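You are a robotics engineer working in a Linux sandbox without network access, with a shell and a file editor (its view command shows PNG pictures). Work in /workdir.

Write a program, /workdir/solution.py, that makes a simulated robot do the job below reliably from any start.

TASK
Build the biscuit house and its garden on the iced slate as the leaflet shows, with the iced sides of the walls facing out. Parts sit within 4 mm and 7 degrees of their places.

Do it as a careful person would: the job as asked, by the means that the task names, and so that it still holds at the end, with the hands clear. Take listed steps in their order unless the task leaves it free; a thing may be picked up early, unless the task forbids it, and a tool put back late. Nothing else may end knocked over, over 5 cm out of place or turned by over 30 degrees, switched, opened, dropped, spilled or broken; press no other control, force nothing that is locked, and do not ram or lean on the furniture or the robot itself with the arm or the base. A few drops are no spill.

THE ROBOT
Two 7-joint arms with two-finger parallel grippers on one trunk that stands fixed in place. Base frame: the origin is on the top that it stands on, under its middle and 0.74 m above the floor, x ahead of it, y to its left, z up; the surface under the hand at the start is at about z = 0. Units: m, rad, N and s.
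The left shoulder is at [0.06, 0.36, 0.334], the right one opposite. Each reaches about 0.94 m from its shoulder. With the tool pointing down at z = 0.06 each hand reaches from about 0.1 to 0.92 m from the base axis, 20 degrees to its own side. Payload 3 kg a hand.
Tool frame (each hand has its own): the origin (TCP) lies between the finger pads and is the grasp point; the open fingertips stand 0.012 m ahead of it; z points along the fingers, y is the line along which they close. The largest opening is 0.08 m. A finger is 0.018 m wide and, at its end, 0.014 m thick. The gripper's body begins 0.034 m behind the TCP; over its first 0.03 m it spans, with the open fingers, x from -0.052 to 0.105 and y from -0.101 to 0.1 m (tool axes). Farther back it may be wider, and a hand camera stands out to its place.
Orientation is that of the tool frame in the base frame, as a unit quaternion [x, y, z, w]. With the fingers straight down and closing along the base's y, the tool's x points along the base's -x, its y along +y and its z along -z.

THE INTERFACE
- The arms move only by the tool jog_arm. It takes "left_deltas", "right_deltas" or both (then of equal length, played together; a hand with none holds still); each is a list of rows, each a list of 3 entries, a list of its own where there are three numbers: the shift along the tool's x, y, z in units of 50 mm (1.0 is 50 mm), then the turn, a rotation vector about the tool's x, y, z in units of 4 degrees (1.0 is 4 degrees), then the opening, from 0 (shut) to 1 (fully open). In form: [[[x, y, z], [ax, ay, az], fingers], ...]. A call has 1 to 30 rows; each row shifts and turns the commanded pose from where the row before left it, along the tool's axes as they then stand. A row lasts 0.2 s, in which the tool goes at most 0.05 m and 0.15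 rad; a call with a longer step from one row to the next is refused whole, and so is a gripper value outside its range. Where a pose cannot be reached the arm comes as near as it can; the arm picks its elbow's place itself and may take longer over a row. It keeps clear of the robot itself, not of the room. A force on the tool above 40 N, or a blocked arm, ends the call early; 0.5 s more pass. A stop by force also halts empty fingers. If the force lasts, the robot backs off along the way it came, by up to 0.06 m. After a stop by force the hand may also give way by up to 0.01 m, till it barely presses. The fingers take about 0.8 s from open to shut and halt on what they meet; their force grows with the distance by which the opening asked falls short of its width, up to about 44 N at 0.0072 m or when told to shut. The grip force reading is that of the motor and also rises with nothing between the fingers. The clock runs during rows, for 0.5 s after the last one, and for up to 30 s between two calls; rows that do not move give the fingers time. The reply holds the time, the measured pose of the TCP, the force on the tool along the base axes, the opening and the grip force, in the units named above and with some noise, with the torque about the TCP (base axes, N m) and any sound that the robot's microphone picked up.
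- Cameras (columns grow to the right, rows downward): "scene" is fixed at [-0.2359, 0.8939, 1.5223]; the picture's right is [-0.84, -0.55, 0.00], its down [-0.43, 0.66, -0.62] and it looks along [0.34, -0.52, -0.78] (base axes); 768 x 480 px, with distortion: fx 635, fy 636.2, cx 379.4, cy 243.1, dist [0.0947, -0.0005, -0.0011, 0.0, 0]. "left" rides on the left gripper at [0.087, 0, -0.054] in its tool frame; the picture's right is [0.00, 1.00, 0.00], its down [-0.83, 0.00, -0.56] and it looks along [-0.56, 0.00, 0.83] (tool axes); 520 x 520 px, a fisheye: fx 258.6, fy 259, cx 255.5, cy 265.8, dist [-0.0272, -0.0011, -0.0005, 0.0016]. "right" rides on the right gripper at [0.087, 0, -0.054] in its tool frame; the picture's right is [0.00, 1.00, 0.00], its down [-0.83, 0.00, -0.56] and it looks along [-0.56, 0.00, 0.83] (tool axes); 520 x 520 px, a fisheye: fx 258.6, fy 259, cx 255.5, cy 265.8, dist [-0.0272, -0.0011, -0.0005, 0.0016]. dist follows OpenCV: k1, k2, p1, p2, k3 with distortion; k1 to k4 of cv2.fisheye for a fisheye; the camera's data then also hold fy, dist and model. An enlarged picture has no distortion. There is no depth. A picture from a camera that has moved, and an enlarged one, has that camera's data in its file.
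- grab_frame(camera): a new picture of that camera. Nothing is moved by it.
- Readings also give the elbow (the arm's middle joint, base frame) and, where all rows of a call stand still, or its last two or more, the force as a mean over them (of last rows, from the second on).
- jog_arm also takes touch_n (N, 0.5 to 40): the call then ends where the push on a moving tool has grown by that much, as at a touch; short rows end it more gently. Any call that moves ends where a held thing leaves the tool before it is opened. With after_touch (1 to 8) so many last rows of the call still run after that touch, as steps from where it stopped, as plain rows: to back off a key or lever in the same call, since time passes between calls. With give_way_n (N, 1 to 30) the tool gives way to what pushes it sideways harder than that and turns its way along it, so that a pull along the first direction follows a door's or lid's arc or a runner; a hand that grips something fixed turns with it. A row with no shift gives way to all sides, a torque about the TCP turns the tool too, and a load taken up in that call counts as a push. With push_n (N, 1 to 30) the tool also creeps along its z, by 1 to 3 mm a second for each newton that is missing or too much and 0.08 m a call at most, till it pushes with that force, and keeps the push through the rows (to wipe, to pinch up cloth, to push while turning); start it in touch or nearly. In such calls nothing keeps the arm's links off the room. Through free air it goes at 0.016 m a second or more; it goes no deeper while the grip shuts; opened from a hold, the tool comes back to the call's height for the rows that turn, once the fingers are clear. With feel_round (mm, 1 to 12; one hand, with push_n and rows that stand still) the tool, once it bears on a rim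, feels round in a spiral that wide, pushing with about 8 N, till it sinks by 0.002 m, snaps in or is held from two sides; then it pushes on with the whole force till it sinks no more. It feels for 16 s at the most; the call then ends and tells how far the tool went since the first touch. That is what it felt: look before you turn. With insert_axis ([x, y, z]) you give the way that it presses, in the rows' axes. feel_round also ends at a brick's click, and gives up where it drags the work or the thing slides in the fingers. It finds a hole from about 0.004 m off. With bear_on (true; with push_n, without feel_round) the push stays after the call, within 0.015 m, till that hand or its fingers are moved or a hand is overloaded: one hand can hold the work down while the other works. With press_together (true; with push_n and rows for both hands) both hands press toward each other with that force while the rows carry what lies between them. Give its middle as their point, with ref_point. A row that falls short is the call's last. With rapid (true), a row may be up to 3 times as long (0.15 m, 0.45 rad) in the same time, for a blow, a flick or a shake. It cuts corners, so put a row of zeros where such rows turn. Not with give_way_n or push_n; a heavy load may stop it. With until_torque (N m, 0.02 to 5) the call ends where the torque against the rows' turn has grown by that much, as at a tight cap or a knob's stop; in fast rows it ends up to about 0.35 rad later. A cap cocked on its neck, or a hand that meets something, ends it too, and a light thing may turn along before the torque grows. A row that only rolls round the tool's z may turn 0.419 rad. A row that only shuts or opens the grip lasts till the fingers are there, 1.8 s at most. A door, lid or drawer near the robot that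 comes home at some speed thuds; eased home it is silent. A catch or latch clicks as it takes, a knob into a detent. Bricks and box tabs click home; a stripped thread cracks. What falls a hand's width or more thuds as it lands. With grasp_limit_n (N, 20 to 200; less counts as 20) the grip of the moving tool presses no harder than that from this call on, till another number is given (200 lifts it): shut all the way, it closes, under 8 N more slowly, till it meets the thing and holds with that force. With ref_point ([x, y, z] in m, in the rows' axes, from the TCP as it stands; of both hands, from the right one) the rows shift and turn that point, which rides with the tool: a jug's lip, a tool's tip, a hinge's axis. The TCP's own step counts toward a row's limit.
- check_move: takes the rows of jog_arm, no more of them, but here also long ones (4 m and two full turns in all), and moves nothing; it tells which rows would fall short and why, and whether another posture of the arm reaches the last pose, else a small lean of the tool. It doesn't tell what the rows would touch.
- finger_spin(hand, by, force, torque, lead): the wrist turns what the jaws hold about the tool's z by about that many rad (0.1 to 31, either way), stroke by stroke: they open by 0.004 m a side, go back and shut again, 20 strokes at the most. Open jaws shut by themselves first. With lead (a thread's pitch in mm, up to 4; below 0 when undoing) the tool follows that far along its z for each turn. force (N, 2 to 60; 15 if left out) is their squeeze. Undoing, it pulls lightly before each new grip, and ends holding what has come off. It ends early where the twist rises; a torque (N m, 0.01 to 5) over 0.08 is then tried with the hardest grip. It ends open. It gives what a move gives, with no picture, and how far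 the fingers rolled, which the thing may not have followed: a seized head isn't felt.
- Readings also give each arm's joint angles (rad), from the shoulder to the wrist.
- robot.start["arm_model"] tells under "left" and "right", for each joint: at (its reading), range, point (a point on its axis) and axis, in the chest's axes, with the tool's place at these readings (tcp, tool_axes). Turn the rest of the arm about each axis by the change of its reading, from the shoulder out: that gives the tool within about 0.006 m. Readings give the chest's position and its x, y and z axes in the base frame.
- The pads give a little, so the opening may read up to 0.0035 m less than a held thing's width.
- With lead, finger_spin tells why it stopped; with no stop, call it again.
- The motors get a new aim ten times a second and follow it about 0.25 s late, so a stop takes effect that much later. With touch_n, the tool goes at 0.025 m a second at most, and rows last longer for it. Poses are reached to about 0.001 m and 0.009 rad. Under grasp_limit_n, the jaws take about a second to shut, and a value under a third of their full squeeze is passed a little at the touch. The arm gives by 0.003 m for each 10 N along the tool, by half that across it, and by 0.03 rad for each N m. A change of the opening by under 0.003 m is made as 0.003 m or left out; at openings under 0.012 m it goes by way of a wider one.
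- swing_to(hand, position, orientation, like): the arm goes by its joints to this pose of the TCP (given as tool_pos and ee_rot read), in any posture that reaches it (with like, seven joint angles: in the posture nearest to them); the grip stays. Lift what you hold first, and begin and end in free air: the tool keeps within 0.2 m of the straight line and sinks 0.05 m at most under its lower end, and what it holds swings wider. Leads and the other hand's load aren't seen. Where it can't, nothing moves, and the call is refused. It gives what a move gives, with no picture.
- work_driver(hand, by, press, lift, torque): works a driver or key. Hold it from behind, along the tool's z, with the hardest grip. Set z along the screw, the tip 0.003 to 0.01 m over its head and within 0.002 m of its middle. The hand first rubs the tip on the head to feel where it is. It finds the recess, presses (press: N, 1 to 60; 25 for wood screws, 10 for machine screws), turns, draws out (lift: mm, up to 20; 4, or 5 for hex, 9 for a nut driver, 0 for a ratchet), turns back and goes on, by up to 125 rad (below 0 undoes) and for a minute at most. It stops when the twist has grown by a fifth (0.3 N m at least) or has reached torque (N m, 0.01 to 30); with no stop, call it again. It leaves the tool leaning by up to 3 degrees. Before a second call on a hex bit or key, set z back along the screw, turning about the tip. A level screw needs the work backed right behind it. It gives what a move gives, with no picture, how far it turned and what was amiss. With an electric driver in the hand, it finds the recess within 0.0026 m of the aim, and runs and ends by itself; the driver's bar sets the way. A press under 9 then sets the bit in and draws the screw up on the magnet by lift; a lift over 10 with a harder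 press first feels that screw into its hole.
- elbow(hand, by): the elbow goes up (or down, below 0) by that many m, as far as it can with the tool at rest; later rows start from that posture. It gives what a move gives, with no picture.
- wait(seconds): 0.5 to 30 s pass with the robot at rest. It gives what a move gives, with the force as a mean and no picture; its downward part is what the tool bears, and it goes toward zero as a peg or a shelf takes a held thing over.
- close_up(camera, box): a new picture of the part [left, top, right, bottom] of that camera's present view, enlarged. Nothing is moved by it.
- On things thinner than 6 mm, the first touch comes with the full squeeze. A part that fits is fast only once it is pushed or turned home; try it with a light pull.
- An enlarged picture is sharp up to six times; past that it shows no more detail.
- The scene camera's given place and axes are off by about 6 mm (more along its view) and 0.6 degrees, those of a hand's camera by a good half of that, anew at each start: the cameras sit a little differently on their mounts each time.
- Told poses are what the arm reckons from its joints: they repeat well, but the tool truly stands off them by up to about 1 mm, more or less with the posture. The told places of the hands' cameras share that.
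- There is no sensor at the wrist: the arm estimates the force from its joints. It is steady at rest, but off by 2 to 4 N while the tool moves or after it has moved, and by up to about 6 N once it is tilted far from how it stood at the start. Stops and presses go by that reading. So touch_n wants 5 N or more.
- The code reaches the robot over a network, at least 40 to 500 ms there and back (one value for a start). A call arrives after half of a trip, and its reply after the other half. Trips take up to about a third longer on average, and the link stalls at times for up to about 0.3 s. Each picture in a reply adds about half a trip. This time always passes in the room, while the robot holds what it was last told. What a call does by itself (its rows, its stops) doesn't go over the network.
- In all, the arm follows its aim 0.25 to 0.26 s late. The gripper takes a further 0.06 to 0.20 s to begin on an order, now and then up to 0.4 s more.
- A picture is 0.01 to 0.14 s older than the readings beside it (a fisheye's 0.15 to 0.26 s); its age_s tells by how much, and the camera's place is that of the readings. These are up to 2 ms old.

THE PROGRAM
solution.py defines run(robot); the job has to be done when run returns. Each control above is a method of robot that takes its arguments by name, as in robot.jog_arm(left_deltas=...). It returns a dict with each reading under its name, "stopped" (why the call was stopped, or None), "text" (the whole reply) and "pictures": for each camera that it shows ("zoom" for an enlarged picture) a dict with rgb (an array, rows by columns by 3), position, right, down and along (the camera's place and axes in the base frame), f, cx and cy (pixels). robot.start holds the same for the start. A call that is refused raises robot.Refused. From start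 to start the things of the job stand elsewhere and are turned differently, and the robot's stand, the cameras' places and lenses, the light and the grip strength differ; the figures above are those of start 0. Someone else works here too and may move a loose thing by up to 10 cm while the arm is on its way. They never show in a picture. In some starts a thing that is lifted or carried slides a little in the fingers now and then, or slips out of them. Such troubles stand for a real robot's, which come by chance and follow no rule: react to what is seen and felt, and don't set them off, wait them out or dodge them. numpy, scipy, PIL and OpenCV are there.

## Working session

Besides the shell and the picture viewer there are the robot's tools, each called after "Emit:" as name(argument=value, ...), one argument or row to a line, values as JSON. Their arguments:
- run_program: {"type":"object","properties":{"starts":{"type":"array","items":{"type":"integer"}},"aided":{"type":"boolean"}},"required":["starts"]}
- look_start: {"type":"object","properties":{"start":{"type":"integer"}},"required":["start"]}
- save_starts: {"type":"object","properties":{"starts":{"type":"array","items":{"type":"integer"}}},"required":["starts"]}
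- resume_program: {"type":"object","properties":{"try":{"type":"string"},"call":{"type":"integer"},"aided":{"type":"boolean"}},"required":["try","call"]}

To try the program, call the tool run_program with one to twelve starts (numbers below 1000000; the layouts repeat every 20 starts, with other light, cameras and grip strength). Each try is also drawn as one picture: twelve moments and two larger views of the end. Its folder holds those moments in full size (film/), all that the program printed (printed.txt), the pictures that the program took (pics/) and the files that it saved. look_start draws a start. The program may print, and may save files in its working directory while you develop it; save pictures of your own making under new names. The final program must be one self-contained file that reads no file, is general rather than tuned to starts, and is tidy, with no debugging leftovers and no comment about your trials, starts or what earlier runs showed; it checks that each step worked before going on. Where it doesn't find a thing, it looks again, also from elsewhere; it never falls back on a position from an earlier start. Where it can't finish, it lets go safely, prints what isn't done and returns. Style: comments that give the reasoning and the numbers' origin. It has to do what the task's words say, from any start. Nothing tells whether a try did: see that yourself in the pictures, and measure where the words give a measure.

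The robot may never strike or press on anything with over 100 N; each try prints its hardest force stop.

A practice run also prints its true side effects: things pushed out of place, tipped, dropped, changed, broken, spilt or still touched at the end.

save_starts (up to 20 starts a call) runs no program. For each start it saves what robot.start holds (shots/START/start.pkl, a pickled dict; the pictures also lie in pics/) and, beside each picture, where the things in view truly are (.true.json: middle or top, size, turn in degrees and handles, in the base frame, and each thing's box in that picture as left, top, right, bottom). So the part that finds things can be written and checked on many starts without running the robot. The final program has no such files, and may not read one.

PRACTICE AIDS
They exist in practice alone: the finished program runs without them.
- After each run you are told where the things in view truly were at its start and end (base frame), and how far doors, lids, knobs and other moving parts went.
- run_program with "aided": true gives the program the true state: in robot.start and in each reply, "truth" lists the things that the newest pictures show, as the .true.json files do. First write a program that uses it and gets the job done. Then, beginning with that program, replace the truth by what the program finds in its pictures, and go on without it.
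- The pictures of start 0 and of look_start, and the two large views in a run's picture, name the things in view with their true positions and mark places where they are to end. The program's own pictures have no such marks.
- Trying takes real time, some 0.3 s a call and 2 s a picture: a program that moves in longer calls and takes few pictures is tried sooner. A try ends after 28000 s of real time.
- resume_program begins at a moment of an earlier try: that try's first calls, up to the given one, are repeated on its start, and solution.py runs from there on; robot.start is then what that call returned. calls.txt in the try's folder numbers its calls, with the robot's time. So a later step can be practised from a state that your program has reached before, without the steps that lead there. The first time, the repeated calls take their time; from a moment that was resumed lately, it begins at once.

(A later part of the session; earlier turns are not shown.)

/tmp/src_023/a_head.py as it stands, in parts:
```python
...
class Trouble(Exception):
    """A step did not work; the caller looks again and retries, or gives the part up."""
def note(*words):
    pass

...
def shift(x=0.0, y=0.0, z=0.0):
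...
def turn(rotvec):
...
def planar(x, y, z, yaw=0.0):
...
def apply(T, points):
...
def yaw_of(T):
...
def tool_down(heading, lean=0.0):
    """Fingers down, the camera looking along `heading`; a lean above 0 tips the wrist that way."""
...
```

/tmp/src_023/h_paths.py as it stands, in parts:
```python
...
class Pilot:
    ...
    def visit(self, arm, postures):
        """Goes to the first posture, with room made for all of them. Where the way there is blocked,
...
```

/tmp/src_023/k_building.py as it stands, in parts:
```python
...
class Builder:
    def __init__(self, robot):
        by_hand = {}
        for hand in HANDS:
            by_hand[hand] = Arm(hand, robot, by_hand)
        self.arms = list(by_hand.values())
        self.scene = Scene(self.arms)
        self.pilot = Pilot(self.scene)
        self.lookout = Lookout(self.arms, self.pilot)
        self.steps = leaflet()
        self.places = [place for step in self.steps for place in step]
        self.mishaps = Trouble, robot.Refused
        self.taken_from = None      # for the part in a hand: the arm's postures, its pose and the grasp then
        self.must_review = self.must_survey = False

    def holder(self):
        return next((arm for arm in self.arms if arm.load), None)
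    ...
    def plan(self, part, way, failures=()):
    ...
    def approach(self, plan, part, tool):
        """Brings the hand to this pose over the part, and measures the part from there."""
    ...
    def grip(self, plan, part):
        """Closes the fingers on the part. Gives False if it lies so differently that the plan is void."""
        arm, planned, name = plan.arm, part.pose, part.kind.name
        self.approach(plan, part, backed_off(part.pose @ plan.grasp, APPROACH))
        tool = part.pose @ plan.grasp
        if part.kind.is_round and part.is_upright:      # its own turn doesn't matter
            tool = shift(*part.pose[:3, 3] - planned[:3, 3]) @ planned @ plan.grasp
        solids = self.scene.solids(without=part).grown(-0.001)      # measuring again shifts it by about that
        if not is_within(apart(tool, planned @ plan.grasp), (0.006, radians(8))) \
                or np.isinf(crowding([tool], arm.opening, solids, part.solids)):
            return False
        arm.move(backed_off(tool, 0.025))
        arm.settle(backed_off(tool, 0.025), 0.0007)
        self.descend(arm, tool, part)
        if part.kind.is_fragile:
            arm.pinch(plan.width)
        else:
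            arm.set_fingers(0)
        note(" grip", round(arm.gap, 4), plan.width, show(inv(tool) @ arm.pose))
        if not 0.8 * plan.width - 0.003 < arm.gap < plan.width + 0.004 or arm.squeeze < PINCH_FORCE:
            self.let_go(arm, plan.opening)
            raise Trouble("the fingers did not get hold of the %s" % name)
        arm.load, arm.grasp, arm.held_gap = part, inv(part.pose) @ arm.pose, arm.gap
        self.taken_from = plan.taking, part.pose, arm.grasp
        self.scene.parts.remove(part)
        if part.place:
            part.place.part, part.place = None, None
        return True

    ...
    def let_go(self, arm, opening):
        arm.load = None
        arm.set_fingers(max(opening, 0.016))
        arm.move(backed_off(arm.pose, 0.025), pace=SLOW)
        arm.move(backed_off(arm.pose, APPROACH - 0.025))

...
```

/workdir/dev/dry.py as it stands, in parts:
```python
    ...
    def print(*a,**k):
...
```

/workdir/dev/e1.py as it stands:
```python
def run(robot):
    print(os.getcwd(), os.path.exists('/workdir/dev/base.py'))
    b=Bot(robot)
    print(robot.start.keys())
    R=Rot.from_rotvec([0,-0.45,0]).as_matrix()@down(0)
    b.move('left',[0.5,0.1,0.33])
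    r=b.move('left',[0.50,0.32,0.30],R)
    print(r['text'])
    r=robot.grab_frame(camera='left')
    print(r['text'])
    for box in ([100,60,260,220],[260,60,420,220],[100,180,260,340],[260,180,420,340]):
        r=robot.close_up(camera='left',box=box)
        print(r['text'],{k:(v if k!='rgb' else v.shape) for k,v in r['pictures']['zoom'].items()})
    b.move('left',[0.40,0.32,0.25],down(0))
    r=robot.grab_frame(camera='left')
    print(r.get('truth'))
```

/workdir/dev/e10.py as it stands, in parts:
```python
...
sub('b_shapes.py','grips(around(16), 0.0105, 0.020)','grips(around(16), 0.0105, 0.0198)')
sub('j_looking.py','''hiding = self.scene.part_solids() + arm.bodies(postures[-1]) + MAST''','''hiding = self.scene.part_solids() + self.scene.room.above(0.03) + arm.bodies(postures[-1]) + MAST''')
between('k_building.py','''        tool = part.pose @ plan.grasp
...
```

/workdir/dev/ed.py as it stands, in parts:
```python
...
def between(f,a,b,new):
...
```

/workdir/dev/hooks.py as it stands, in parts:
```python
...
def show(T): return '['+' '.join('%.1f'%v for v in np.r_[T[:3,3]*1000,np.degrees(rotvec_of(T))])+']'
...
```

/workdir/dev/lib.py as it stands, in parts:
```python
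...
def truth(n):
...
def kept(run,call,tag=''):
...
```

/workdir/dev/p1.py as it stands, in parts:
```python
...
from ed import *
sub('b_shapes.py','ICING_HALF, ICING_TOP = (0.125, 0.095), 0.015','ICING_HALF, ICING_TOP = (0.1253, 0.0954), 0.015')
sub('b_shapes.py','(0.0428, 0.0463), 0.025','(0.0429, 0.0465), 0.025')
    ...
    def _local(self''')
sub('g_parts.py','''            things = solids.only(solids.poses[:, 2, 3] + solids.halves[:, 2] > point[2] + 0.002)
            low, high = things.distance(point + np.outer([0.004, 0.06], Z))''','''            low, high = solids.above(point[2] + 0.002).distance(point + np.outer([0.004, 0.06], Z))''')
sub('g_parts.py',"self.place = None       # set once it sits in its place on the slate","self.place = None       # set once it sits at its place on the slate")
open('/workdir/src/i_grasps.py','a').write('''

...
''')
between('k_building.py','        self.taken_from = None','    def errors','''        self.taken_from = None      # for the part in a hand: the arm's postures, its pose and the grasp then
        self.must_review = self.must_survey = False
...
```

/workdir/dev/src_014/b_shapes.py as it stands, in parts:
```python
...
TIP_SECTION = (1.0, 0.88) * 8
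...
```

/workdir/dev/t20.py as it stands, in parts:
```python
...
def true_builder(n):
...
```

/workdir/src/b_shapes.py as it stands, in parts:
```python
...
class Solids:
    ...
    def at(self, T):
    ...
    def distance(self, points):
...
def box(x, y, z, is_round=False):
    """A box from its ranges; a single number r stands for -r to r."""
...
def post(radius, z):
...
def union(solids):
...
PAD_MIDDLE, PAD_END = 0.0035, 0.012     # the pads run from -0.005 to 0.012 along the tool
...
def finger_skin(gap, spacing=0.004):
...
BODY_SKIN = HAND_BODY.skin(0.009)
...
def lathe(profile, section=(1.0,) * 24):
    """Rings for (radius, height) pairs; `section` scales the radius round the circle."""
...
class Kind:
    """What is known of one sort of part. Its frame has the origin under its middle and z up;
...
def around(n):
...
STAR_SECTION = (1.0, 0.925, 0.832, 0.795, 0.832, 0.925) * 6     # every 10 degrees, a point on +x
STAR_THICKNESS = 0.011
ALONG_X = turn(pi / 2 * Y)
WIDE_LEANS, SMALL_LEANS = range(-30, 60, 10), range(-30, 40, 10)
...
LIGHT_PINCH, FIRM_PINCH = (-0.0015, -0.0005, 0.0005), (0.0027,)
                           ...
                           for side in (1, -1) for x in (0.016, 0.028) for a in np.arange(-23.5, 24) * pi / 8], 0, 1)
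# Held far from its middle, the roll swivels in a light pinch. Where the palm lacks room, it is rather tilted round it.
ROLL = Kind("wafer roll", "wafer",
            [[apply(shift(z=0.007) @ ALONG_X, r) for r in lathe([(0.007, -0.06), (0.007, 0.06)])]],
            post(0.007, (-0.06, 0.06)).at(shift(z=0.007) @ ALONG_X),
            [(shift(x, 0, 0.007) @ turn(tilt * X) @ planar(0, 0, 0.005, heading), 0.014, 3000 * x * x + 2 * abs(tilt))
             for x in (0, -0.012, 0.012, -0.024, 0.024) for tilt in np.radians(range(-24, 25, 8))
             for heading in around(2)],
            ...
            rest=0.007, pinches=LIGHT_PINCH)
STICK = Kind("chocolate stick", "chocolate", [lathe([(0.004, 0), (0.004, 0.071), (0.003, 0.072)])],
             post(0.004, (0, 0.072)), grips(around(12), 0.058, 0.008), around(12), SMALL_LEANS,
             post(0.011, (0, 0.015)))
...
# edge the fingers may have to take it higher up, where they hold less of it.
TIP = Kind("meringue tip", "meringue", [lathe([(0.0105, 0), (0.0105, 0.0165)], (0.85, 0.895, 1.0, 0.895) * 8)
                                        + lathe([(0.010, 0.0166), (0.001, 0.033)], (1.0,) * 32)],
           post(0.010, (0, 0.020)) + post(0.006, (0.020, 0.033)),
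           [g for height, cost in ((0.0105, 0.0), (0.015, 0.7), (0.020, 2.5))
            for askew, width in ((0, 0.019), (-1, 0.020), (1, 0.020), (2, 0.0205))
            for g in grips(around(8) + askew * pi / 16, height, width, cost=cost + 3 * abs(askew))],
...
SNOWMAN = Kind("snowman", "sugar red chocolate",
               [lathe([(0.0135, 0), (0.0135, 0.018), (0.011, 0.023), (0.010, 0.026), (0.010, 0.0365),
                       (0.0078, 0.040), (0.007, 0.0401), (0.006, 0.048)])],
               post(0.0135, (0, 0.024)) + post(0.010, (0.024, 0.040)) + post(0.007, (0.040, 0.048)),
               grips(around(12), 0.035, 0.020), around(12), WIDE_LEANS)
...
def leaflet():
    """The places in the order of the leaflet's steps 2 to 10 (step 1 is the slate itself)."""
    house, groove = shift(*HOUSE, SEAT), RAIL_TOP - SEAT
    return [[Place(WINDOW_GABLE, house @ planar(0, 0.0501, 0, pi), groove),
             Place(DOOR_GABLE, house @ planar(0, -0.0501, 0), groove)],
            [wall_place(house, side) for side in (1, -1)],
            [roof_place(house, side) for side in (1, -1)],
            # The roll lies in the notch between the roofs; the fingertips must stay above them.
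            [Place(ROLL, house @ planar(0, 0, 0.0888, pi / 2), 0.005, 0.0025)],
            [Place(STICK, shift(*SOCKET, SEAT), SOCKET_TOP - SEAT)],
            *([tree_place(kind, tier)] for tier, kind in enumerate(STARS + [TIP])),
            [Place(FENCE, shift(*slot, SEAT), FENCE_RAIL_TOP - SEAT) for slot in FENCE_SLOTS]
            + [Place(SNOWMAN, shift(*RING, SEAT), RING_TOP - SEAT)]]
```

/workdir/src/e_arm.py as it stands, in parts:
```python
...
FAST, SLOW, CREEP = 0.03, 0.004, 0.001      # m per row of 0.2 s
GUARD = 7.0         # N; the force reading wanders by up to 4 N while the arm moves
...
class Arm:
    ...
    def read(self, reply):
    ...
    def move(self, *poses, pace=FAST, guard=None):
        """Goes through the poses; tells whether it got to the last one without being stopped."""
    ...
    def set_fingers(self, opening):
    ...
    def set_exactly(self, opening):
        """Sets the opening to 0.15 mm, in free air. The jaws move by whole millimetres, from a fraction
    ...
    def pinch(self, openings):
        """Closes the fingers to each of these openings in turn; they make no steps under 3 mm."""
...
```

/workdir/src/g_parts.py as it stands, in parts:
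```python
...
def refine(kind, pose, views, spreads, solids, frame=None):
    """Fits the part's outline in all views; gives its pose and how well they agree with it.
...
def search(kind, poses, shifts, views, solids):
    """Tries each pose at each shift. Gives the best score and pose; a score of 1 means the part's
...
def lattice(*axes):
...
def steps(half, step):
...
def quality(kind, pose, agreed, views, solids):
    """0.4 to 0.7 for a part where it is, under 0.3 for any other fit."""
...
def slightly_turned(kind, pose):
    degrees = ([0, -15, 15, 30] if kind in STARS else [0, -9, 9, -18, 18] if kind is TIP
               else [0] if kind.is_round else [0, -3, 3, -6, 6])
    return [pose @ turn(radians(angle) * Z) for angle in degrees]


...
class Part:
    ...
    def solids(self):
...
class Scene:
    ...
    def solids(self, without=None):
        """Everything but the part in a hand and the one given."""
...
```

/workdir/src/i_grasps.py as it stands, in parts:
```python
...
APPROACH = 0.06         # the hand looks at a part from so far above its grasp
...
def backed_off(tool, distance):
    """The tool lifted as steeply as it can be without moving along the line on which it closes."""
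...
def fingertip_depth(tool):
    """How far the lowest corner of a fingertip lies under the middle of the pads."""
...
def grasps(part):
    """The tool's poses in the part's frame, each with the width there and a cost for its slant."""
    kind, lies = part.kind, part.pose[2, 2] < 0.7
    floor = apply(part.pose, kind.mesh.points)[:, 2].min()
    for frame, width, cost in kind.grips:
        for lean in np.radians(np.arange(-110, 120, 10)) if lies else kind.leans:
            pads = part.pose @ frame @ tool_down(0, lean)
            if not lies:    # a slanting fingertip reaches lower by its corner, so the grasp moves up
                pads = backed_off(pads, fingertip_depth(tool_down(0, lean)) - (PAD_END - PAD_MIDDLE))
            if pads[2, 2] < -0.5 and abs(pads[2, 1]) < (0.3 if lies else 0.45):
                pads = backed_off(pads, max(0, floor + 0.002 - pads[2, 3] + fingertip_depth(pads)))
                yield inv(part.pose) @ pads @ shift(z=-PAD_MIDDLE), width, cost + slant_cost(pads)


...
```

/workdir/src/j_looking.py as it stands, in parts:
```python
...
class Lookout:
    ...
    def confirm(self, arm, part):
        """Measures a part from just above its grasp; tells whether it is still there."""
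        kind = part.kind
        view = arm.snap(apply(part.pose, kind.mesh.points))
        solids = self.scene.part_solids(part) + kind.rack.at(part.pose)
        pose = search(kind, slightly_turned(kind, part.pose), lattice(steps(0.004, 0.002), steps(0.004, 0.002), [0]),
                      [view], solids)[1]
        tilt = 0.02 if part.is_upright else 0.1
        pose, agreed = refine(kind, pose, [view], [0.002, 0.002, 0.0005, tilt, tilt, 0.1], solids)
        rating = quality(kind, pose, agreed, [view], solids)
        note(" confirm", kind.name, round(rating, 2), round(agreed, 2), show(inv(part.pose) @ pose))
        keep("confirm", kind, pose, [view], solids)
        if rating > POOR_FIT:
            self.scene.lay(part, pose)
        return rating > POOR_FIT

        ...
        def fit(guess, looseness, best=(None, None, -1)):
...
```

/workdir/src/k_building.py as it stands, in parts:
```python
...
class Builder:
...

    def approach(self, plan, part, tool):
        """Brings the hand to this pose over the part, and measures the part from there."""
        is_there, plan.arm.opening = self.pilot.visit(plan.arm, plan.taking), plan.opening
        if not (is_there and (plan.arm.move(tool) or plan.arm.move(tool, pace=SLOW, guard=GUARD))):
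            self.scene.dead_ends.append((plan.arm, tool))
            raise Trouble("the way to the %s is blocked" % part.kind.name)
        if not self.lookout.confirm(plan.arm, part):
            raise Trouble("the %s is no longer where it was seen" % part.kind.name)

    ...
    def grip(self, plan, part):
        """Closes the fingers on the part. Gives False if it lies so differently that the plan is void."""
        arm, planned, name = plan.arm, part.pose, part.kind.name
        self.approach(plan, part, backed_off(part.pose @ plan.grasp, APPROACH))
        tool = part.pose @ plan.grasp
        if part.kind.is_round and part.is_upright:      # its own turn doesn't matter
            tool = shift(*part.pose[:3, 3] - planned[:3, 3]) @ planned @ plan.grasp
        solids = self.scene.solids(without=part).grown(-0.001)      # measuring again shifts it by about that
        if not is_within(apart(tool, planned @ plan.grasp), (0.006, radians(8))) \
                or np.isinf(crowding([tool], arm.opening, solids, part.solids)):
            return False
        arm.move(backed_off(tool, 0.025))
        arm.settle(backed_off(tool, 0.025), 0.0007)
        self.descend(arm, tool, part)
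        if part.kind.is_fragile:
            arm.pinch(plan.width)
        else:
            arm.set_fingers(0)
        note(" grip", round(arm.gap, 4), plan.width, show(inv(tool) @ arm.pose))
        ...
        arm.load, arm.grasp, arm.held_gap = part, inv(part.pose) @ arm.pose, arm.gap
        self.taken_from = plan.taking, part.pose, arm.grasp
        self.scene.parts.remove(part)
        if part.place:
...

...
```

View /workdir/pics/m.png

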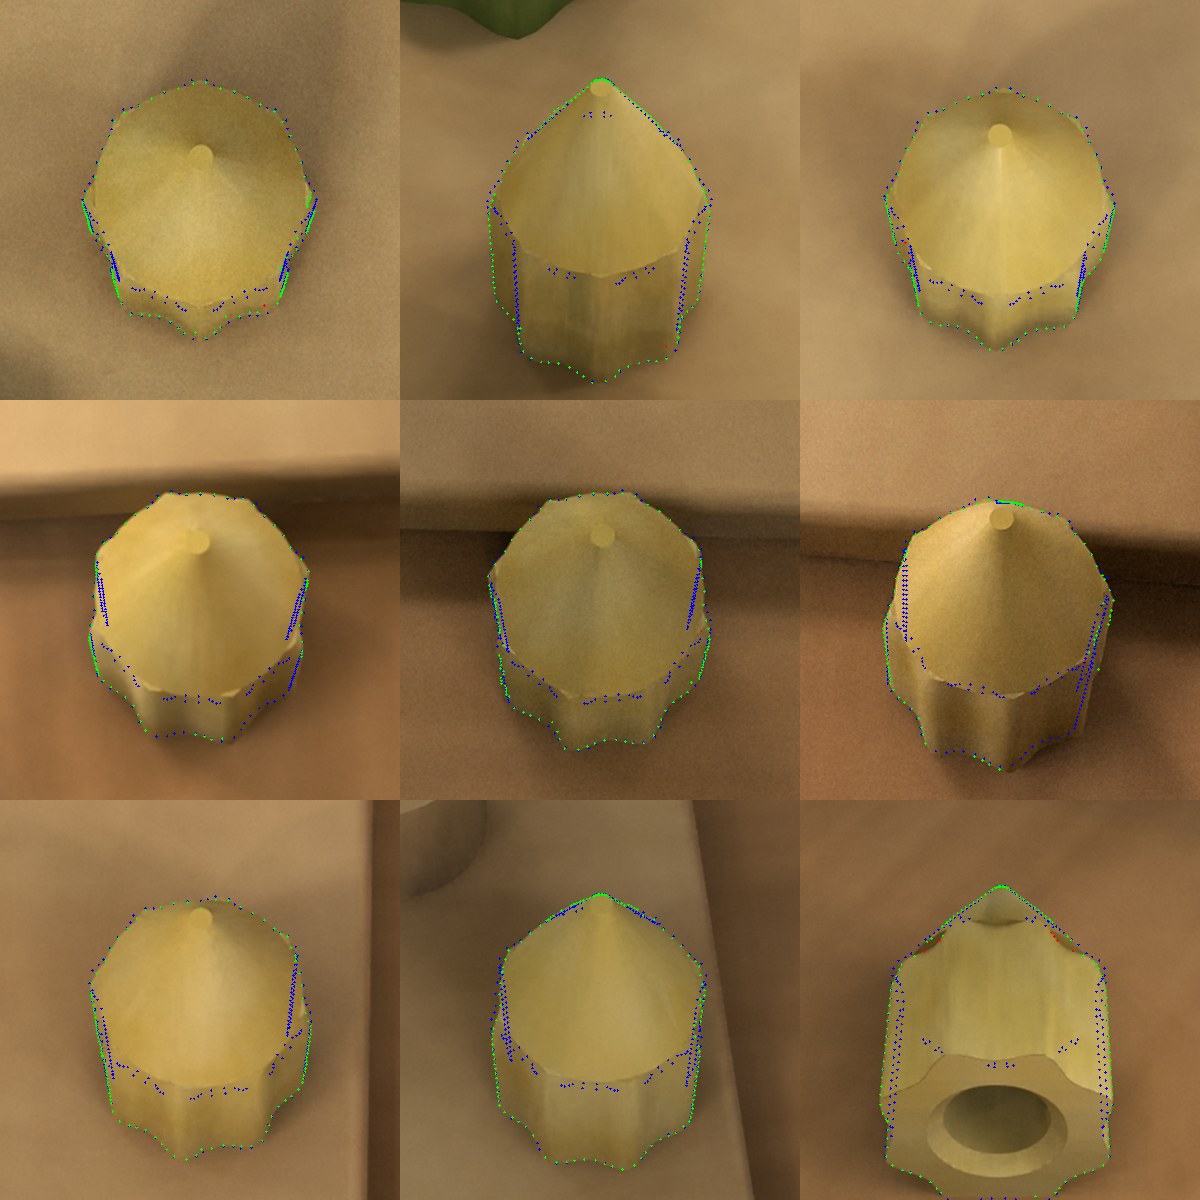

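```bash
cd /workdir; cat > /tmp/e.py <<'E'
import sys;sys.path.insert(0,'/workdir/dev');from ed import *
f='b_shapes.py'
between(f,'TIP = Kind(','           post(0.010, (0, 0.020))','''TIP = Kind("meringue tip", "meringue",
           [lathe([(0.011, 0), (0.011, 0.017)], TIP_SECTION) + lathe([(0.010, 0.0171), (0.001, 0.033)], (1.0,) * 48)],
''')
sub(f,'STAR_THICKNESS = 0.011\n','TIP_SECTION = (0.855, 0.875, 0.95, 1.0, 0.95, 0.875) * 8        # a valley on +x\nSTAR_THICKNESS = 0.011\n')
f='g_parts.py'
sub(f,"[0, -9, 9, -18, 18] if kind is TIP","[0, -15, 15] if kind is TIP")
f='j_looking.py'
sub(f,'''        pose, agreed = refine(kind, pose, [view], [0.002, 0.002, 0.0005, tilt, tilt, 0.1], solids)
''','''        # The tip's ribs are too fine for that search to tell how it is turned.
        pose, agreed = max((refine(kind, guess, [view], [0.002, 0.002, 0.0005, tilt, tilt, 0.1], solids)
                            for guess in (slightly_turned(kind, pose) if kind is TIP else [pose])),
                           key=lambda fit: fit[1])
''')
f='k_building.py'
between(f,'''        is_there, plan.arm.opening = self.pilot''','''            self.scene.dead_ends.append((plan.arm, tool))''','''        is_there = self.pilot.visit(plan.arm, plan.taking)
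        if is_there and pinches:
            plan.arm.set_exactly(pinches[-1] + round(plan.opening - pinches[-1], 3))
        else:
            plan.arm.opening = plan.opening
        if not (is_there and (plan.arm.move(tool) or plan.arm.move(tool, pace=SLOW, guard=GUARD))):
''')
sub(f,"def approach(self, plan, part, tool):","def approach(self, plan, part, tool, pinches=()):")
sub(f,'''        self.approach(plan, part, backed_off(part.pose @ plan.grasp, APPROACH))
''','''        pinches = [plan.width - short - self.deeper[part.kind] for short in part.kind.pinches]
        self.approach(plan, part, backed_off(part.pose @ plan.grasp, APPROACH), pinches)
''')
sub(f,'''        if part.kind.is_round and part.is_upright:      # its own turn doesn't matter''','''        if part.kind in (STICK, SNOWMAN) and part.is_upright:       # its own turn doesn't matter''')
between(f,'''        if part.kind.is_fragile:''','''        self.taken_from = plan''','''        arm.pinch(pinches or [0])
        note(" grip", round(arm.gap, 4), plan.width, show(inv(tool) @ arm.pose))
        if not 0.8 * plan.width - 0.003 < arm.gap < plan.width + 0.004 or not self.follows(arm, part):
            self.deeper[part.kind] += 0.0003
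            self.let_go(arm, plan.opening)
            raise Trouble("the fingers did not get hold of the %s" % name)
        arm.load, arm.grasp, arm.hold = part, inv(part.pose) @ arm.pose, (arm.gap, arm.squeeze)
''')
E
python /tmp/e.py; export OMP_NUM_THREADS=1; cat > /tmp/b.py <<'E'
import sys;sys.path.insert(0,'/workdir/dev');from lib import *
print([x['size'] for x in truth(2) if x['name']=='meringue tip'])
fs=sorted(glob.glob('/workdir/runs/0[12]*/k/*confirm_meringue*'))
ims=[];seen=set()
for f in fs:
    run=f.split('/')[3];c=int(f.split('/')[-1][:4])
    if run in seen: continue
    seen.add(run)
    try:k,T,vs,S=kept(run,c,'confirm')
    except Exception as e: continue
    o=[]
    for a in (0,10,20):
        P=search(k,slightly_turned(k,T@turn(radians(a)*Z)),lattice(steps(0.004, 0.002), steps(0.004, 0.002), [0]),vs,S)[1]
        P,ag=max((refine(k,Q,vs,[0.002, 0.002, 0.0005, .02, .02, 0.1],S) for Q in slightly_turned(k,P)),key=lambda f:f[1]);o.append('%4.1f %.2f %.2f'%(math.degrees(yaw_of(P))%45,ag,quality(k,P,ag,vs,S)))
    print(run,round(T[2,2],1),*o,sep=' | ')
E
python /tmp/b.py
```

```text
[[0.02, 0.02, 0.033]]
014_start10 | 1.0 | 30.1 0.00 0.00 | 25.1 0.00 0.00 | 35.1 0.00 0.00
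019_start40 | 1.0 | 33.8 0.95 0.62 | 35.1 0.96 0.63 | 31.6 0.95 0.61
019_start41 | 1.0 | 15.4 1.00 0.60 | 15.0 1.00 0.60 | 15.8 1.00 0.60
019_start42 | 1.0 | 41.8 0.93 0.54 | 40.6 0.93 0.52 | 42.2 0.93 0.54
019_start43 | 1.0 |  2.7 0.95 0.59 | 44.2 0.93 0.56 |  1.7 0.96 0.57
019_start44 | 1.0 | 36.5 1.00 0.64 | 36.3 1.00 0.65 | 36.7 1.00 0.65
019_start45 | 1.0 |  7.8 0.99 0.66 |  8.9 0.99 0.70 |  6.7 0.99 0.72
019_start47 | 1.0 | 38.1 0.78 0.43 | 37.2 0.79 0.43 | 36.4 0.76 0.41
021_start52 | 1.0 | 31.9 0.73 0.33 | 34.2 0.74 0.35 | 33.6 0.75 0.38
021_start59 | 1.0 |  6.2 0.96 0.63 |  5.8 0.97 0.63 |  5.1 0.99 0.64
021_start65 | 1.0 |  9.6 0.97 0.63 |  8.6 0.98 0.64 |  7.9 0.98 0.66
022_start43 | 1.0 |  1.5 0.99 0.66 |  2.2 0.99 0.64 |  3.1 0.99 0.64
022_start47 | 1.0 | 34.8 0.77 0.41 | 36.8 0.76 0.41 | 36.1 0.78 0.41
022_start49 | 1.0 | 44.0 0.96 0.71 | 44.5 0.97 0.72 | 43.2 0.99 0.73
022_start51 | -0.1 | 16.3 0.84 0.52 |  7.1 0.70 0.39 |  0.2 0.68 0.36
023_start67 | 1.0 | 37.5 0.75 0.45 | 39.6 0.76 0.46 | 35.9 0.77 0.42
023_start70 | 1.0 | 21.6 0.94 0.49 | 20.4 0.95 0.47 | 22.9 0.93 0.46
023_start71 | -0.0 | 25.7 0.87 0.51 | 30.7 0.88 0.52 | 31.3 0.88 0.49
023_start72 | 1.0 | 33.1 0.76 0.39 | 31.7 0.76 0.41 | 34.2 0.76 0.43
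023_start74 | 1.0 | 34.0 0.99 0.68 | 32.9 0.99 0.66 | 34.6 0.99 0.67
023_start77 | 1.0 |  3.1 0.97 0.64 |  3.8 0.97 0.64 |  3.3 0.99 0.65
024_start43 | 1.0 |  2.5 1.00 0.66 |  2.0 1.00 0.66 |  3.0 1.00 0.66
024_start47 | 1.0 | 40.6 0.77 0.42 | 38.7 0.75 0.41 | 35.8 0.75 0.36
024_start49 | 1.0 | 44.0 0.95 0.70 | 43.6 0.95 0.70 | 44.4 0.94 0.69
024_start70 | 1.0 | 21.7 0.86 0.47 | 20.9 0.87 0.50 | 22.4 0.82 0.45
025_start43 | 1.0 |  1.6 0.97 0.64 |  4.3 0.99 0.65 |  3.2 0.97 0.64
025_start49 | 1.0 |  1.4 0.97 0.72 |  0.4 0.94 0.69 | 44.0 0.94 0.69
025_start51 | -0.0 |  1.2 0.94 0.54 | 30.2 0.85 0.53 | 43.5 0.94 0.55
025_start70 | 1.0 | 23.7 0.75 0.45 | 23.7 0.75 0.46 | 27.0 0.74 0.41
026_start43 | 1.0 |  2.6 1.00 0.66 |  2.2 1.00 0.66 |  3.2 1.00 0.69
026_start49 | 1.0 | 42.4 0.99 0.72 | 43.7 0.97 0.71 | 43.4 0.99 0.72
026_start70 | 1.0 | 16.8 0.94 0.63 | 14.7 0.95 0.67 | 13.9 0.93 0.66
027_start61 | 1.0 | 16.5 0.97 0.58 | 15.7 0.99 0.59 | 15.4 0.96 0.57
027_start63 | 1.0 |  5.6 1.00 0.63 |  4.1 1.00 0.60 |  3.2 1.00 0.62
027_start66 | 1.0 | 13.5 1.00 0.65 | 13.1 1.00 0.65 | 12.7 1.00 0.65
027_start77 | 1.0 |  2.9 1.00 0.66 |  3.6 1.00 0.66 |  3.3 1.00 0.66
```

```bash
cd /workdir; cat > /tmp/e.py <<'E'
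import sys;sys.path.insert(0,'/workdir/dev');from ed import *
f='k_building.py'
sub(f,'''        pinches = [plan.width - short - self.deeper[part.kind] for short in part.kind.pinches]
''','''        # Each pinch that has left the part lying here makes the next one deeper.
        deeper = 0.0003 * sum(norm(spot - part.middle) < 0.005 for spot in self.pinched_at)
        pinches = [plan.width - short - deeper for short in part.kind.pinches]
''')
sub(f,''' or not self.follows(arm, part):
            self.deeper[part.kind] += 0.0003
''',''':
''')
sub(f,'''        self.taken_from = plan.taking, part.pose, arm.grasp
''','''        self.taken_from = plan.taking, part.pose, arm.grasp
        self.pinched_at.append(part.middle)
''')
sub(f,'''        arm.load = None
        arm.set_fingers(max(opening, 0.016))''','''        arm.load, self.pinched_at = None, []
        arm.set_fingers(max(opening, 0.016))''')
sub(f,'''        self.must_review = self.must_survey = False

''','''        self.pinched_at = []        # where the fingers have closed since they last let go of something
        self.must_review = self.must_survey = False

''')
E
python /tmp/e.py; cat > /tmp/a.py <<'E'
__name__='x';exec(open('/workdir/dev/t20.py').read())
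for n in map(int,sys.argv[1:]):
    b=true_builder(n);s=b.scene
    for pl in b.places[:6]:
        p=next(p for p in s.parts if p.kind is pl.kind and not p.place);p.pose=s.slate@pl.pose;p.place=pl;pl.part=p
    part=next(p for p in s.parts if p.kind is ROLL);t=time.time()
    plan=b.plan(part,b.places[6].way)
    G=plan and plan.grasp@shift(z=PAD_MIDDLE)
    print(n,part.pose[:2,3].round(3),round(math.degrees(yaw_of(s.slate))),plan and '%s %.1f x%.0f tilt%.0f lean%.0f'%(plan.arm.hand[0],plan.cost,1000*G[0,3],np.degrees(np.arcsin(G[2,1])),np.degrees(np.arcsin(G[0,2]))),round(time.time()-t),flush=True)
E
export OMP_NUM_THREADS=1; (python /tmp/a.py 0 1 2 3 4 5 6 7 8 9 > /tmp/o1 2>&1 &  python /tmp/a.py 10 11 12 13 14 15 16 17 18 19 > /tmp/o2 2>&1; wait); cat /tmp/o1 /tmp/o2
```

```text
0 [0.259 0.295] -84 None 5
1 [0.259 0.295] -100 l 4.7 x-24 tilt0 lean40 6
2 [0.259 0.295] 95 None 5
3 [0.256 0.394] -92 None 3
4 [0.254 0.397] -23 None 3
5 [0.259 0.295] 91 l 4.1 x-12 tilt0 lean40 5
6 [0.259 0.395] -92 None 3
7 [0.259 0.395] -28 None 3
8 [0.259 0.395] -100 None 3
9 [0.259 0.395] 175 None 3
10 [0.259 0.395] -22 None 5
11 [0.259 0.295] 145 l 4.7 x-12 tilt0 lean40 6
12 [0.251 0.273] 178 l 4.2 x-0 tilt0 lean40 8
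13 [0.259 0.395] 1 None 3
14 [0.259 0.395] -11 None 4
15 [0.259 0.339] -14 None 3
16 [0.259 0.395] 12 None 3
17 [0.209 0.295] -168 None 2
18 [0.259 0.395] -100 None 3
19 [0.256 0.381] 9 None 3
```

```bash
cd /workdir; cat > /tmp/d.py <<'E'
__name__='x';exec(open('/workdir/dev/t20.py').read())
for n in map(int,sys.argv[1:]):
    b=true_builder(n);s=b.scene
    for pl in b.places[:6]:
        p=next(p for p in s.parts if p.kind is pl.kind and not p.place);p.pose=s.slate@pl.pose;p.place=pl;pl.part=p
    part=next(p for p in s.parts if p.kind is ROLL)
    print(n,b.arms[0].kinematics.shoulder,part.pose[:3,3],np.degrees(yaw_of(part.pose)),[(p.kind.name,p.pose[:2,3].round(3).tolist()) for p in s.parts if norm(p.middle-part.middle)<.2])
    for tilt in range(-32,33,8):
        o=[]
        for lean in (0,20,40):
            G=shift(0,0,.007)@turn(radians(tilt)*X)@shift(z=.005)@tool_down(0,radians(lean));G=backed_off(G,fingertip_depth(tool_down(0,radians(lean)))-.0085)@shift(z=-PAD_MIDDLE)
            T=part.pose@G;E=s.slate@b.places[6].way[-1]@G;B=apply(T,BODY_SKIN);S=s.solids(part)
            o.append('col%4.0f body%4.0f fing%4.0f | put body%4.0f fing%4.1f ||'%tuple(1000*x for x in (s.columns.distance(B).min(),(S+part.solids).distance(B).min(),S.distance(apply(T,finger_skin(.02))).min(),S.distance(apply(E,BODY_SKIN)).min(),S.distance(apply(E,finger_skin(.022))).min())))
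        print('%3d'%tilt,*o)
E
export OMP_NUM_THREADS=1; python /tmp/d.py 0 8 17
```

```text
0 [0.0602 0.36   0.3339] [0.259 0.295 0.017] 89.99999999999999 [('fence', [0.325, 0.338]), ('fence', [0.325, 0.258]), ('wafer roll', [0.259, 0.295]), ('snowman', [0.264, 0.192])]
-32 col -69 body   7 fing  -3 | put body  25 fing-2.4 || col -69 body  -0 fing  -3 | put body  26 fing-2.4 || col -72 body -11 fing  -3 | put body  12 fing-2.4 ||
-24 col -57 body  22 fing   0 | put body  30 fing-0.8 || col -56 body  15 fing   0 | put body  31 fing-0.8 || col -59 body   3 fing   0 | put body  13 fing-0.8 ||
-16 col -41 body  21 fing   3 | put body  35 fing 0.8 || col -41 body  26 fing   3 | put body  36 fing 0.8 || col -43 body   9 fing   3 | put body  14 fing 0.8 ||
 -8 col -23 body  21 fing   7 | put body  41 fing 2.4 || col -24 body  26 fing   7 | put body  37 fing 2.4 || col -25 body   9 fing   7 | put body  15 fing 2.4 ||
  0 col  -5 body  20 fing  10 | put body  46 fing 3.9 || col -11 body  17 fing  10 | put body  38 fing 3.9 || col -11 body   4 fing  10 | put body  16 fing 3.9 ||
  8 col   4 body  15 fing   7 | put body  41 fing 2.4 || col  -2 body   7 fing   7 | put body  37 fing 2.4 || col  -5 body  -1 fing   7 | put body  15 fing 2.4 ||
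 16 col  13 body   7 fing   3 | put body  35 fing 0.8 || col   7 body  -0 fing   3 | put body  36 fing 0.8 || col   2 body  -2 fing   3 | put body  14 fing 0.8 ||
 24 col  22 body   0 fing   0 | put body  30 fing-0.8 || col  16 body  -3 fing   0 | put body  31 fing-0.8 || col  10 body  -3 fing   0 | put body  13 fing-0.8 ||
 32 col  34 body  -3 fing  -3 | put body  25 fing-2.4 || col  27 body  -5 fing  -3 | put body  26 fing-2.4 || col  19 body -11 fing  -3 | put body  12 fing-2.4 ||
8 [0.0599 0.36   0.3338] [0.259 0.395 0.017] 89.99999999999999 [('fence', [0.325, 0.438]), ('fence', [0.325, 0.358]), ('wafer roll', [0.259, 0.395]), ('snowman', [0.319, 0.26])]
-32 col -73 body   7 fing  -3 | put body  25 fing-2.4 || col -55 body  -0 fing  -3 | put body  26 fing-2.4 || col -21 body -11 fing  -3 | put body  12 fing-2.4 ||
-24 col -60 body  22 fing   0 | put body  30 fing-0.8 || col -45 body  15 fing   0 | put body  31 fing-0.8 || col -18 body   3 fing   0 | put body  13 fing-0.8 ||
-16 col -44 body  36 fing   3 | put body  35 fing 0.8 || col -32 body  26 fing   3 | put body  36 fing 0.8 || col -14 body   9 fing   3 | put body  14 fing 0.8 ||
 -8 col -25 body  33 fing   7 | put body  41 fing 2.4 || col -17 body  26 fing   7 | put body  37 fing 2.4 || col  -8 body   9 fing   7 | put body  15 fing 2.4 ||
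  0 col -11 body  25 fing  10 | put body  46 fing 3.9 || col  -8 body  17 fing  10 | put body  38 fing 3.9 || col  -2 body   4 fing  10 | put body  16 fing 3.9 ||
  8 col  -2 body  15 fing   7 | put body  41 fing 2.4 || col   1 body   7 fing   7 | put body  37 fing 2.4 || col   6 body  -1 fing   7 | put body  15 fing 2.4 ||
 16 col   6 body   7 fing   3 | put body  35 fing 0.8 || col  11 body  -0 fing   3 | put body  36 fing 0.8 || col  16 body  -2 fing   3 | put body  14 fing 0.8 ||
 24 col  17 body   0 fing   0 | put body  30 fing-0.8 || col  22 body  -3 fing   0 | put body  31 fing-0.8 || col  27 body  -3 fing   0 | put body  13 fing-0.8 ||
 32 col  28 body  -3 fing  -3 | put body  25 fing-2.4 || col  35 body  -5 fing  -3 | put body  26 fing-2.4 || col  38 body -11 fing  -3 | put body  12 fing-2.4 ||
17 [0.0601 0.36   0.3339] [0.209 0.295 0.017] 89.99999999999999 [('fence', [0.275, 0.338]), ('fence', [0.275, 0.258]), ('wafer roll', [0.209, 0.295]), ('snowman', [0.153, 0.225])]
-32 col -89 body   7 fing  -3 | put body  25 fing-2.4 || col-103 body  -0 fing  -3 | put body  22 fing-2.4 || col-106 body -11 fing  -3 | put body  12 fing-2.4 ||
-24 col -89 body  22 fing   0 | put body  30 fing-0.8 || col-106 body  15 fing   0 | put body  29 fing-0.8 || col-106 body   3 fing   0 | put body  13 fing-0.8 ||
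-16 col -84 body  31 fing   3 | put body  35 fing 0.8 || col -91 body  26 fing   3 | put body  36 fing 0.8 || col -93 body   9 fing   3 | put body  14 fing 0.8 ||
 -8 col -70 body  33 fing   7 | put body  41 fing 2.4 || col -74 body  26 fing   7 | put body  37 fing 2.4 || col -75 body   9 fing   7 | put body  15 fing 2.4 ||
  0 col -51 body  25 fing  10 | put body  46 fing 3.9 || col -61 body  17 fing  10 | put body  38 fing 3.9 || col -61 body   4 fing  10 | put body  16 fing 3.9 ||
  8 col -42 body  15 fing   7 | put body  41 fing 2.4 || col -51 body   7 fing   7 | put body  37 fing 2.4 || col -55 body  -1 fing   7 | put body  15 fing 2.4 ||
 16 col -32 body   7 fing   3 | put body  35 fing 0.8 || col -41 body  -0 fing   3 | put body  36 fing 0.8 || col -48 body  -2 fing   3 | put body  14 fing 0.8 ||
 24 col -23 body   0 fing   0 | put body  30 fing-0.8 || col -31 body  -3 fing   0 | put body  31 fing-0.8 || col -39 body  -3 fing   0 | put body  13 fing-0.8 ||
 32 col -13 body  -3 fing  -3 | put body  25 fing-2.4 || col -21 body  -5 fing  -3 | put body  26 fing-2.4 || col -30 body -11 fing  -3 | put body  12 fing-2.4 ||
```

```bash
cd /workdir; for s in 61 63 66 77; do echo == $s; grep -A14 "PLAN wafer" runs/027_start$s/log.txt | grep -E "X |PLAN" | head -8| cut -c1-150; done; for s in 61 67 68 70 71 72 74 77; do echo == $s;  grep -A22 "PLAN wafer" runs/023_start$s/log.txt | grep -E "PLAN|grip|held" | head -3 | cut -c1-170; done
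```

```text
== 61
 231 PLAN wafer roll left [-57.2 0.0 18.5 169.1 -0.0 61.6]
 240 X first ([37.0, 0.0, 46.0], 11, [0.014, 0.12, 0.014])
 244 X wafer roll 13.37 13.1 1.2 | 13.1 1.3 | 13.1 1.3 | 13.1 1.6 ([37.0, 0.0, 47.0], 11) ([37.0, 0.0, 46.0], 11, [0.014, 0.12, 0.014])
 252 X wafer roll 13.39 13.6 0.8 | 13.6 1.3 | 13.6 1.2 | 13.6 1.0 ([37.0, 0.0, 46.0], 11) ([37.0, 1.0, 46.0], 11, [0.014, 0.12, 0.014])
 261 X wafer roll 13.30 13.6 0.3 | 13.6 0.6 | 13.8 1.0 | 13.8 1.3 ([35.0, 0.0, 48.0], 12) ([36.0, -0.0, 48.0], 12, [0.014, 0.12, 0.014])
 272 X wafer roll 13.32 13.8 0.2 | 13.8 0.1 | 13.8 0.0 | 13.8 0.2 ([35.0, 0.0, 48.0], 11) ([35.0, 1.0, 49.0], 11, [0.014, 0.12, 0.014])
 283 X wafer roll 13.39 13.8 0.1 | 13.8 0.2 | 13.8 0.2 | 13.8 0.0 ([34.0, 2.0, 49.0], 11) ([35.0, 0.0, 49.0], 11, [0.014, 0.12, 0.014])
 294 X wafer roll 13.42 13.8 0.1 | 13.8 0.1 | 13.8 0.1 | 13.8 0.1 ([35.0, 0.0, 48.0], 11) ([34.0, 1.0, 49.0], 11, [0.014, 0.12, 0.014])
== 63
 346 PLAN wafer roll left [57.2 0.0 18.5 -0.0 -140.0 -0.0]
 357 X first ([37.0, -1.0, 47.0], 11, [0.014, 0.12, 0.014])
 361 X wafer roll 13.34 13.3 0.9 | 13.3 0.3 | 13.3 0.6 | 13.3 1.0 ([35.0, 0.0, 49.0], 12) ([35.0, 0.0, 48.0], 12, [0.014, 0.12, 0.014])
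 369 X wafer roll 13.45 13.7 0.9 | 13.7 0.7 | 13.7 0.4 | 13.7 0.9 ([35.0, 0.0, 48.0], 12) ([35.0, -1.0, 48.0], 11, [0.014, 0.12, 0.014])
 380 X wafer roll 13.59 13.7 0.2 | 13.7 0.1 | 13.7 0.1 | 13.7 0.2 ([36.0, -1.0, 49.0], 12) ([35.0, 0.0, 49.0], 12, [0.014, 0.12, 0.014])
 389 X wafer roll 13.47 13.7 0.0 | 13.7 0.2 | 13.7 0.0 | 13.7 0.0 ([34.0, 0.0, 49.0], 11) ([35.0, -1.0, 50.0], 11, [0.014, 0.12, 0.014])
 400 X wafer roll 13.36 13.7 0.2 | 13.7 0.1 | 13.7 0.0 | 13.7 0.1 ([34.0, 0.0, 49.0], 11) ([35.0, -1.0, 50.0], 7, [0.014, 0.12, 0.014])
 408 X wafer roll 13.45 13.7 0.1 | 13.7 0.1 | 13.7 0.1 | 13.7 0.0 ([35.0, 0.0, 50.0], 11) ([35.0, -1.0, 50.0], 11, [0.014, 0.12, 0.014])
== 66
== 77
 233 PLAN wafer roll left [-57.7 0.0 18.1 163.1 -0.0 76.1]
 246 X first ([29.0, -0.0, 52.0], 11, [0.014, 0.12, 0.014])
 250 X wafer roll 13.43 13.6 0.5 | 13.6 0.8 | 13.6 0.8 | 13.6 0.2 ([27.0, -0.0, 53.0], 11) ([27.0, 0.0, 54.0], 11, [0.014, 0.12, 0.014])
 261 X wafer roll 13.50 13.6 0.2 | 13.6 0.6 | 13.6 0.5 | 13.6 0.3 ([28.0, -1.0, 54.0], 12) ([27.0, -1.0, 54.0], 11, [0.014, 0.12, 0.014])
 272 X wafer roll 13.48 14.0 0.2 | 14.0 0.0 | 14.0 0.1 | 14.0 0.1 ([26.0, 1.0, 54.0], 11) ([27.0, 1.0, 55.0], 11, [0.014, 0.12, 0.014])
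 283 X wafer roll 13.57 14.0 0.6 | 14.0 0.1 | 14.0 0.0 | 14.0 0.1 ([27.0, 2.0, 55.0], 11) ([27.0, -0.0, 55.0], 11, [0.014, 0.12, 0.014])
 294 X wafer roll 13.36 13.3 0.9 | 13.3 0.4 | 13.6 0.9 | 13.6 1.4 ([28.0, -0.0, 54.0], 11) ([28.0, -0.0, 54.0], 11, [0.014, 0.12, 0.014])
 305 X wafer roll 13.42 13.6 0.3 | 13.6 0.9 | 13.6 0.2 | 13.6 0.9 ([28.0, -1.0, 54.0], 12) ([28.0, -0.0, 54.0], 12, [0.014, 0.12, 0.014])
== 61
 308 PLAN wafer roll left 2.13 [-57.2 -0.0 18.5 169.1 -0.0 61.6]
 319  grip 0.0131 0.014 [-0.8 0.2 0.1 0.0 -0.1 -0.2]
 328   held [(359, 0.97), (121, 0.01), (130, 0.14)] [0.4, -1.6, 1.1, 0.0, -0.0, 0.1, -0.5, -0.1, -0.0, -0.2, 2.5, 0.9]
== 67
 317 PLAN wafer roll left 2.79 [57.7 -0.0 18.1 0.0 -130.0 -0.0]
 327  grip 0.0133 0.014 [0.0 0.1 -0.3 -0.2 0.1 0.0]
 335   held [(357, 0.9), (122, 0.95), (135, 0.94)] [-0.3, -1.2, 1.2, -0.0, 0.0, 0.4, -3.7, 0.3, 2.8, -0.1, 2.1, 0.1]
== 68
 313 PLAN wafer roll left 2.55 [57.7 0.0 18.1 -0.0 -130.0 0.0]
 340  grip 0.0106 0.014 [0.5 0.6 0.3 -0.0 0.0 -0.0]
 347   held [(363, 0.92), (119, 0.48), (127, 0.95)] [-0.9, -1.2, 0.3, -0.1, 0.1, 0.0, 0.7, -0.1, -0.1, -0.2, -0.1, 0.1]
== 70
 328 PLAN wafer roll left 3.05 [57.7 -0.0 18.1 0.0 -130.0 0.0]
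 336  grip 0.0132 0.014 [0.1 0.5 -0.8 0.2 0.2 0.1]
 348   held [(238, 0.93), (121, 0.83), (129, 0.77)] [1.8, -0.3, 1.6, -0.1, -0.2, -0.0, 1.0, 0.8, 0.6, -0.2, 0.4, -0.6]
== 71
 320 PLAN wafer roll right 2.93 [-56.2 0.0 17.9 0.0 160.0 -0.0]
 337  grip 0.0115 0.014 [-0.6 0.1 0.8 -0.1 -0.1 0.1]
 346   held [(367, 0.92), (65, 0.77), (71, 0.77)] [0.5, -1.8, 0.6, -0.0, -0.0, 0.1, 2.6, -0.3, -1.5, 0.1, 0.1, 0.9]
== 72
 304 PLAN wafer roll right 3.56 [-55.6 0.0 16.9 179.3 -0.0 15.7]
 315  grip 0.0132 0.014 [-0.4 0.2 0.2 0.2 -0.3 0.2]
 324   held [(345, 0.97), (126, 0.94), (128, 0.66)] [-0.7, 0.5, -0.3, 0.0, -0.0, 0.1, 0.0, 0.1, 0.6, 0.0, -0.0, 0.0]
== 74
 369 PLAN wafer roll left 4.33 [57.2 0.0 18.5 0.0 -140.0 0.0]
 381  grip 0.0119 0.014 [-0.3 0.6 0.3 -0.1 0.2 -0.3]
 392   held [(244, 0.99), (122, 0.59), (128, 0.87)] [0.3, 0.4, 0.5, 0.0, -0.1, 0.1, 0.7, -0.3, 0.7, 0.3, -0.0, -1.1]
== 77
 309 PLAN wafer roll left 3.13 [-57.7 -0.0 18.1 163.1 -0.0 76.1]
 323  grip 0.0123 0.014 [0.2 0.5 -0.5 -0.1 -0.2 0.1]
 334   held [(359, 0.93), (121, 0.6), (116, 1.0)] [-1.6, -0.4, 0.3, -0.2, -0.1, -0.0, 0.2, 0.1, 1.0, -0.3, 0.3, -0.1]
```

```bash
cd /workdir; cat > /tmp/e.py <<'E'
import sys;sys.path.insert(0,'/workdir/dev');from ed import *
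f='b_shapes.py'
between(f,'# Held far from its middle','STICK = Kind(','''# The roll is taken between its two rests; where the palm lacks room, the hand is tilted round it.
# Outside the rests it needs a deeper pinch not to swivel, so that comes last.
ROLL_GRIPS = [(shift(x, 0, 0.007) @ turn(tilt * X) @ planar(0, 0, 0.005, heading),
               0.014 if abs(x) < 0.04 else 0.0137, 1700 * x * x + abs(tilt))
              for x in (0, -0.012, 0.012, -0.024, 0.024, -0.055, 0.055)
              for tilt in np.radians([0, -8, 8, -12, 12, -16, 16]) for heading in around(2)]
ROLL = Kind("wafer roll", "wafer",
            [[apply(shift(z=0.007) @ ALONG_X, r) for r in lathe([(0.007, -0.06), (0.007, 0.06)])]],
            post(0.007, (-0.06, 0.06)).at(shift(z=0.007) @ ALONG_X), ROLL_GRIPS, around(2), WIDE_LEANS,
            union(box(0.004, 0.013, (-0.007, 0.005)).at(shift(x)) for x in (-0.04, 0.04)),
            rest=0.007, pinches=LIGHT_PINCH)
''')
sub(f,"0.005, 0.0025)],","0.005, 0.003)],")
sub('i_grasps.py',"(0.3 if lies else 0.45)","0.3")
E
python /tmp/e.py; export OMP_NUM_THREADS=1; (python /tmp/a.py 0 1 2 3 4 5 6 7 8 9 > /tmp/o1 2>&1 &  python /tmp/a.py 10 11 12 13 14 15 16 17 18 19 > /tmp/o2 2>&1; wait); cat /tmp/o1 /tmp/o2
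```

```text
0 [0.259 0.295] -84 r 5.2 x-12 tilt-12 lean20 10
1 [0.259 0.295] -100 l 3.8 x-24 tilt0 lean40 10
2 [0.259 0.295] 95 r 5.2 x-12 tilt-12 lean20 10
3 [0.256 0.394] -92 l 6.9 x55 tilt0 lean-40 7
4 [0.254 0.397] -23 l 7.0 x55 tilt0 lean-40 7
5 [0.259 0.295] 91 l 3.8 x-12 tilt0 lean40 10
6 [0.259 0.395] -92 l 9.6 x55 tilt-12 lean-50 10
7 [0.259 0.395] -28 l 7.2 x55 tilt8 lean-40 9
8 [0.259 0.395] -100 l 7.0 x55 tilt0 lean-50 8
9 [0.259 0.395] 175 l 7.0 x55 tilt0 lean-50 8
10 [0.259 0.395] -22 l 7.4 x55 tilt0 lean-50 12
11 [0.259 0.295] 145 l 4.4 x-12 tilt0 lean40 10
12 [0.251 0.273] 178 r 3.9 x-24 tilt0 lean20 13
13 [0.259 0.395] 1 l 8.7 x55 tilt8 lean-30 9
14 [0.259 0.395] -11 l 8.4 x55 tilt-12 lean-50 10
15 [0.259 0.339] -14 l 8.9 x55 tilt12 lean-50 9
16 [0.259 0.395] 12 l 7.0 x55 tilt0 lean-50 9
17 [0.209 0.295] -168 l 7.2 x-55 tilt-8 lean40 6
18 [0.259 0.395] -100 l 7.0 x55 tilt0 lean-50 8
19 [0.256 0.381] 9 l 8.2 x55 tilt-12 lean-30 7
```

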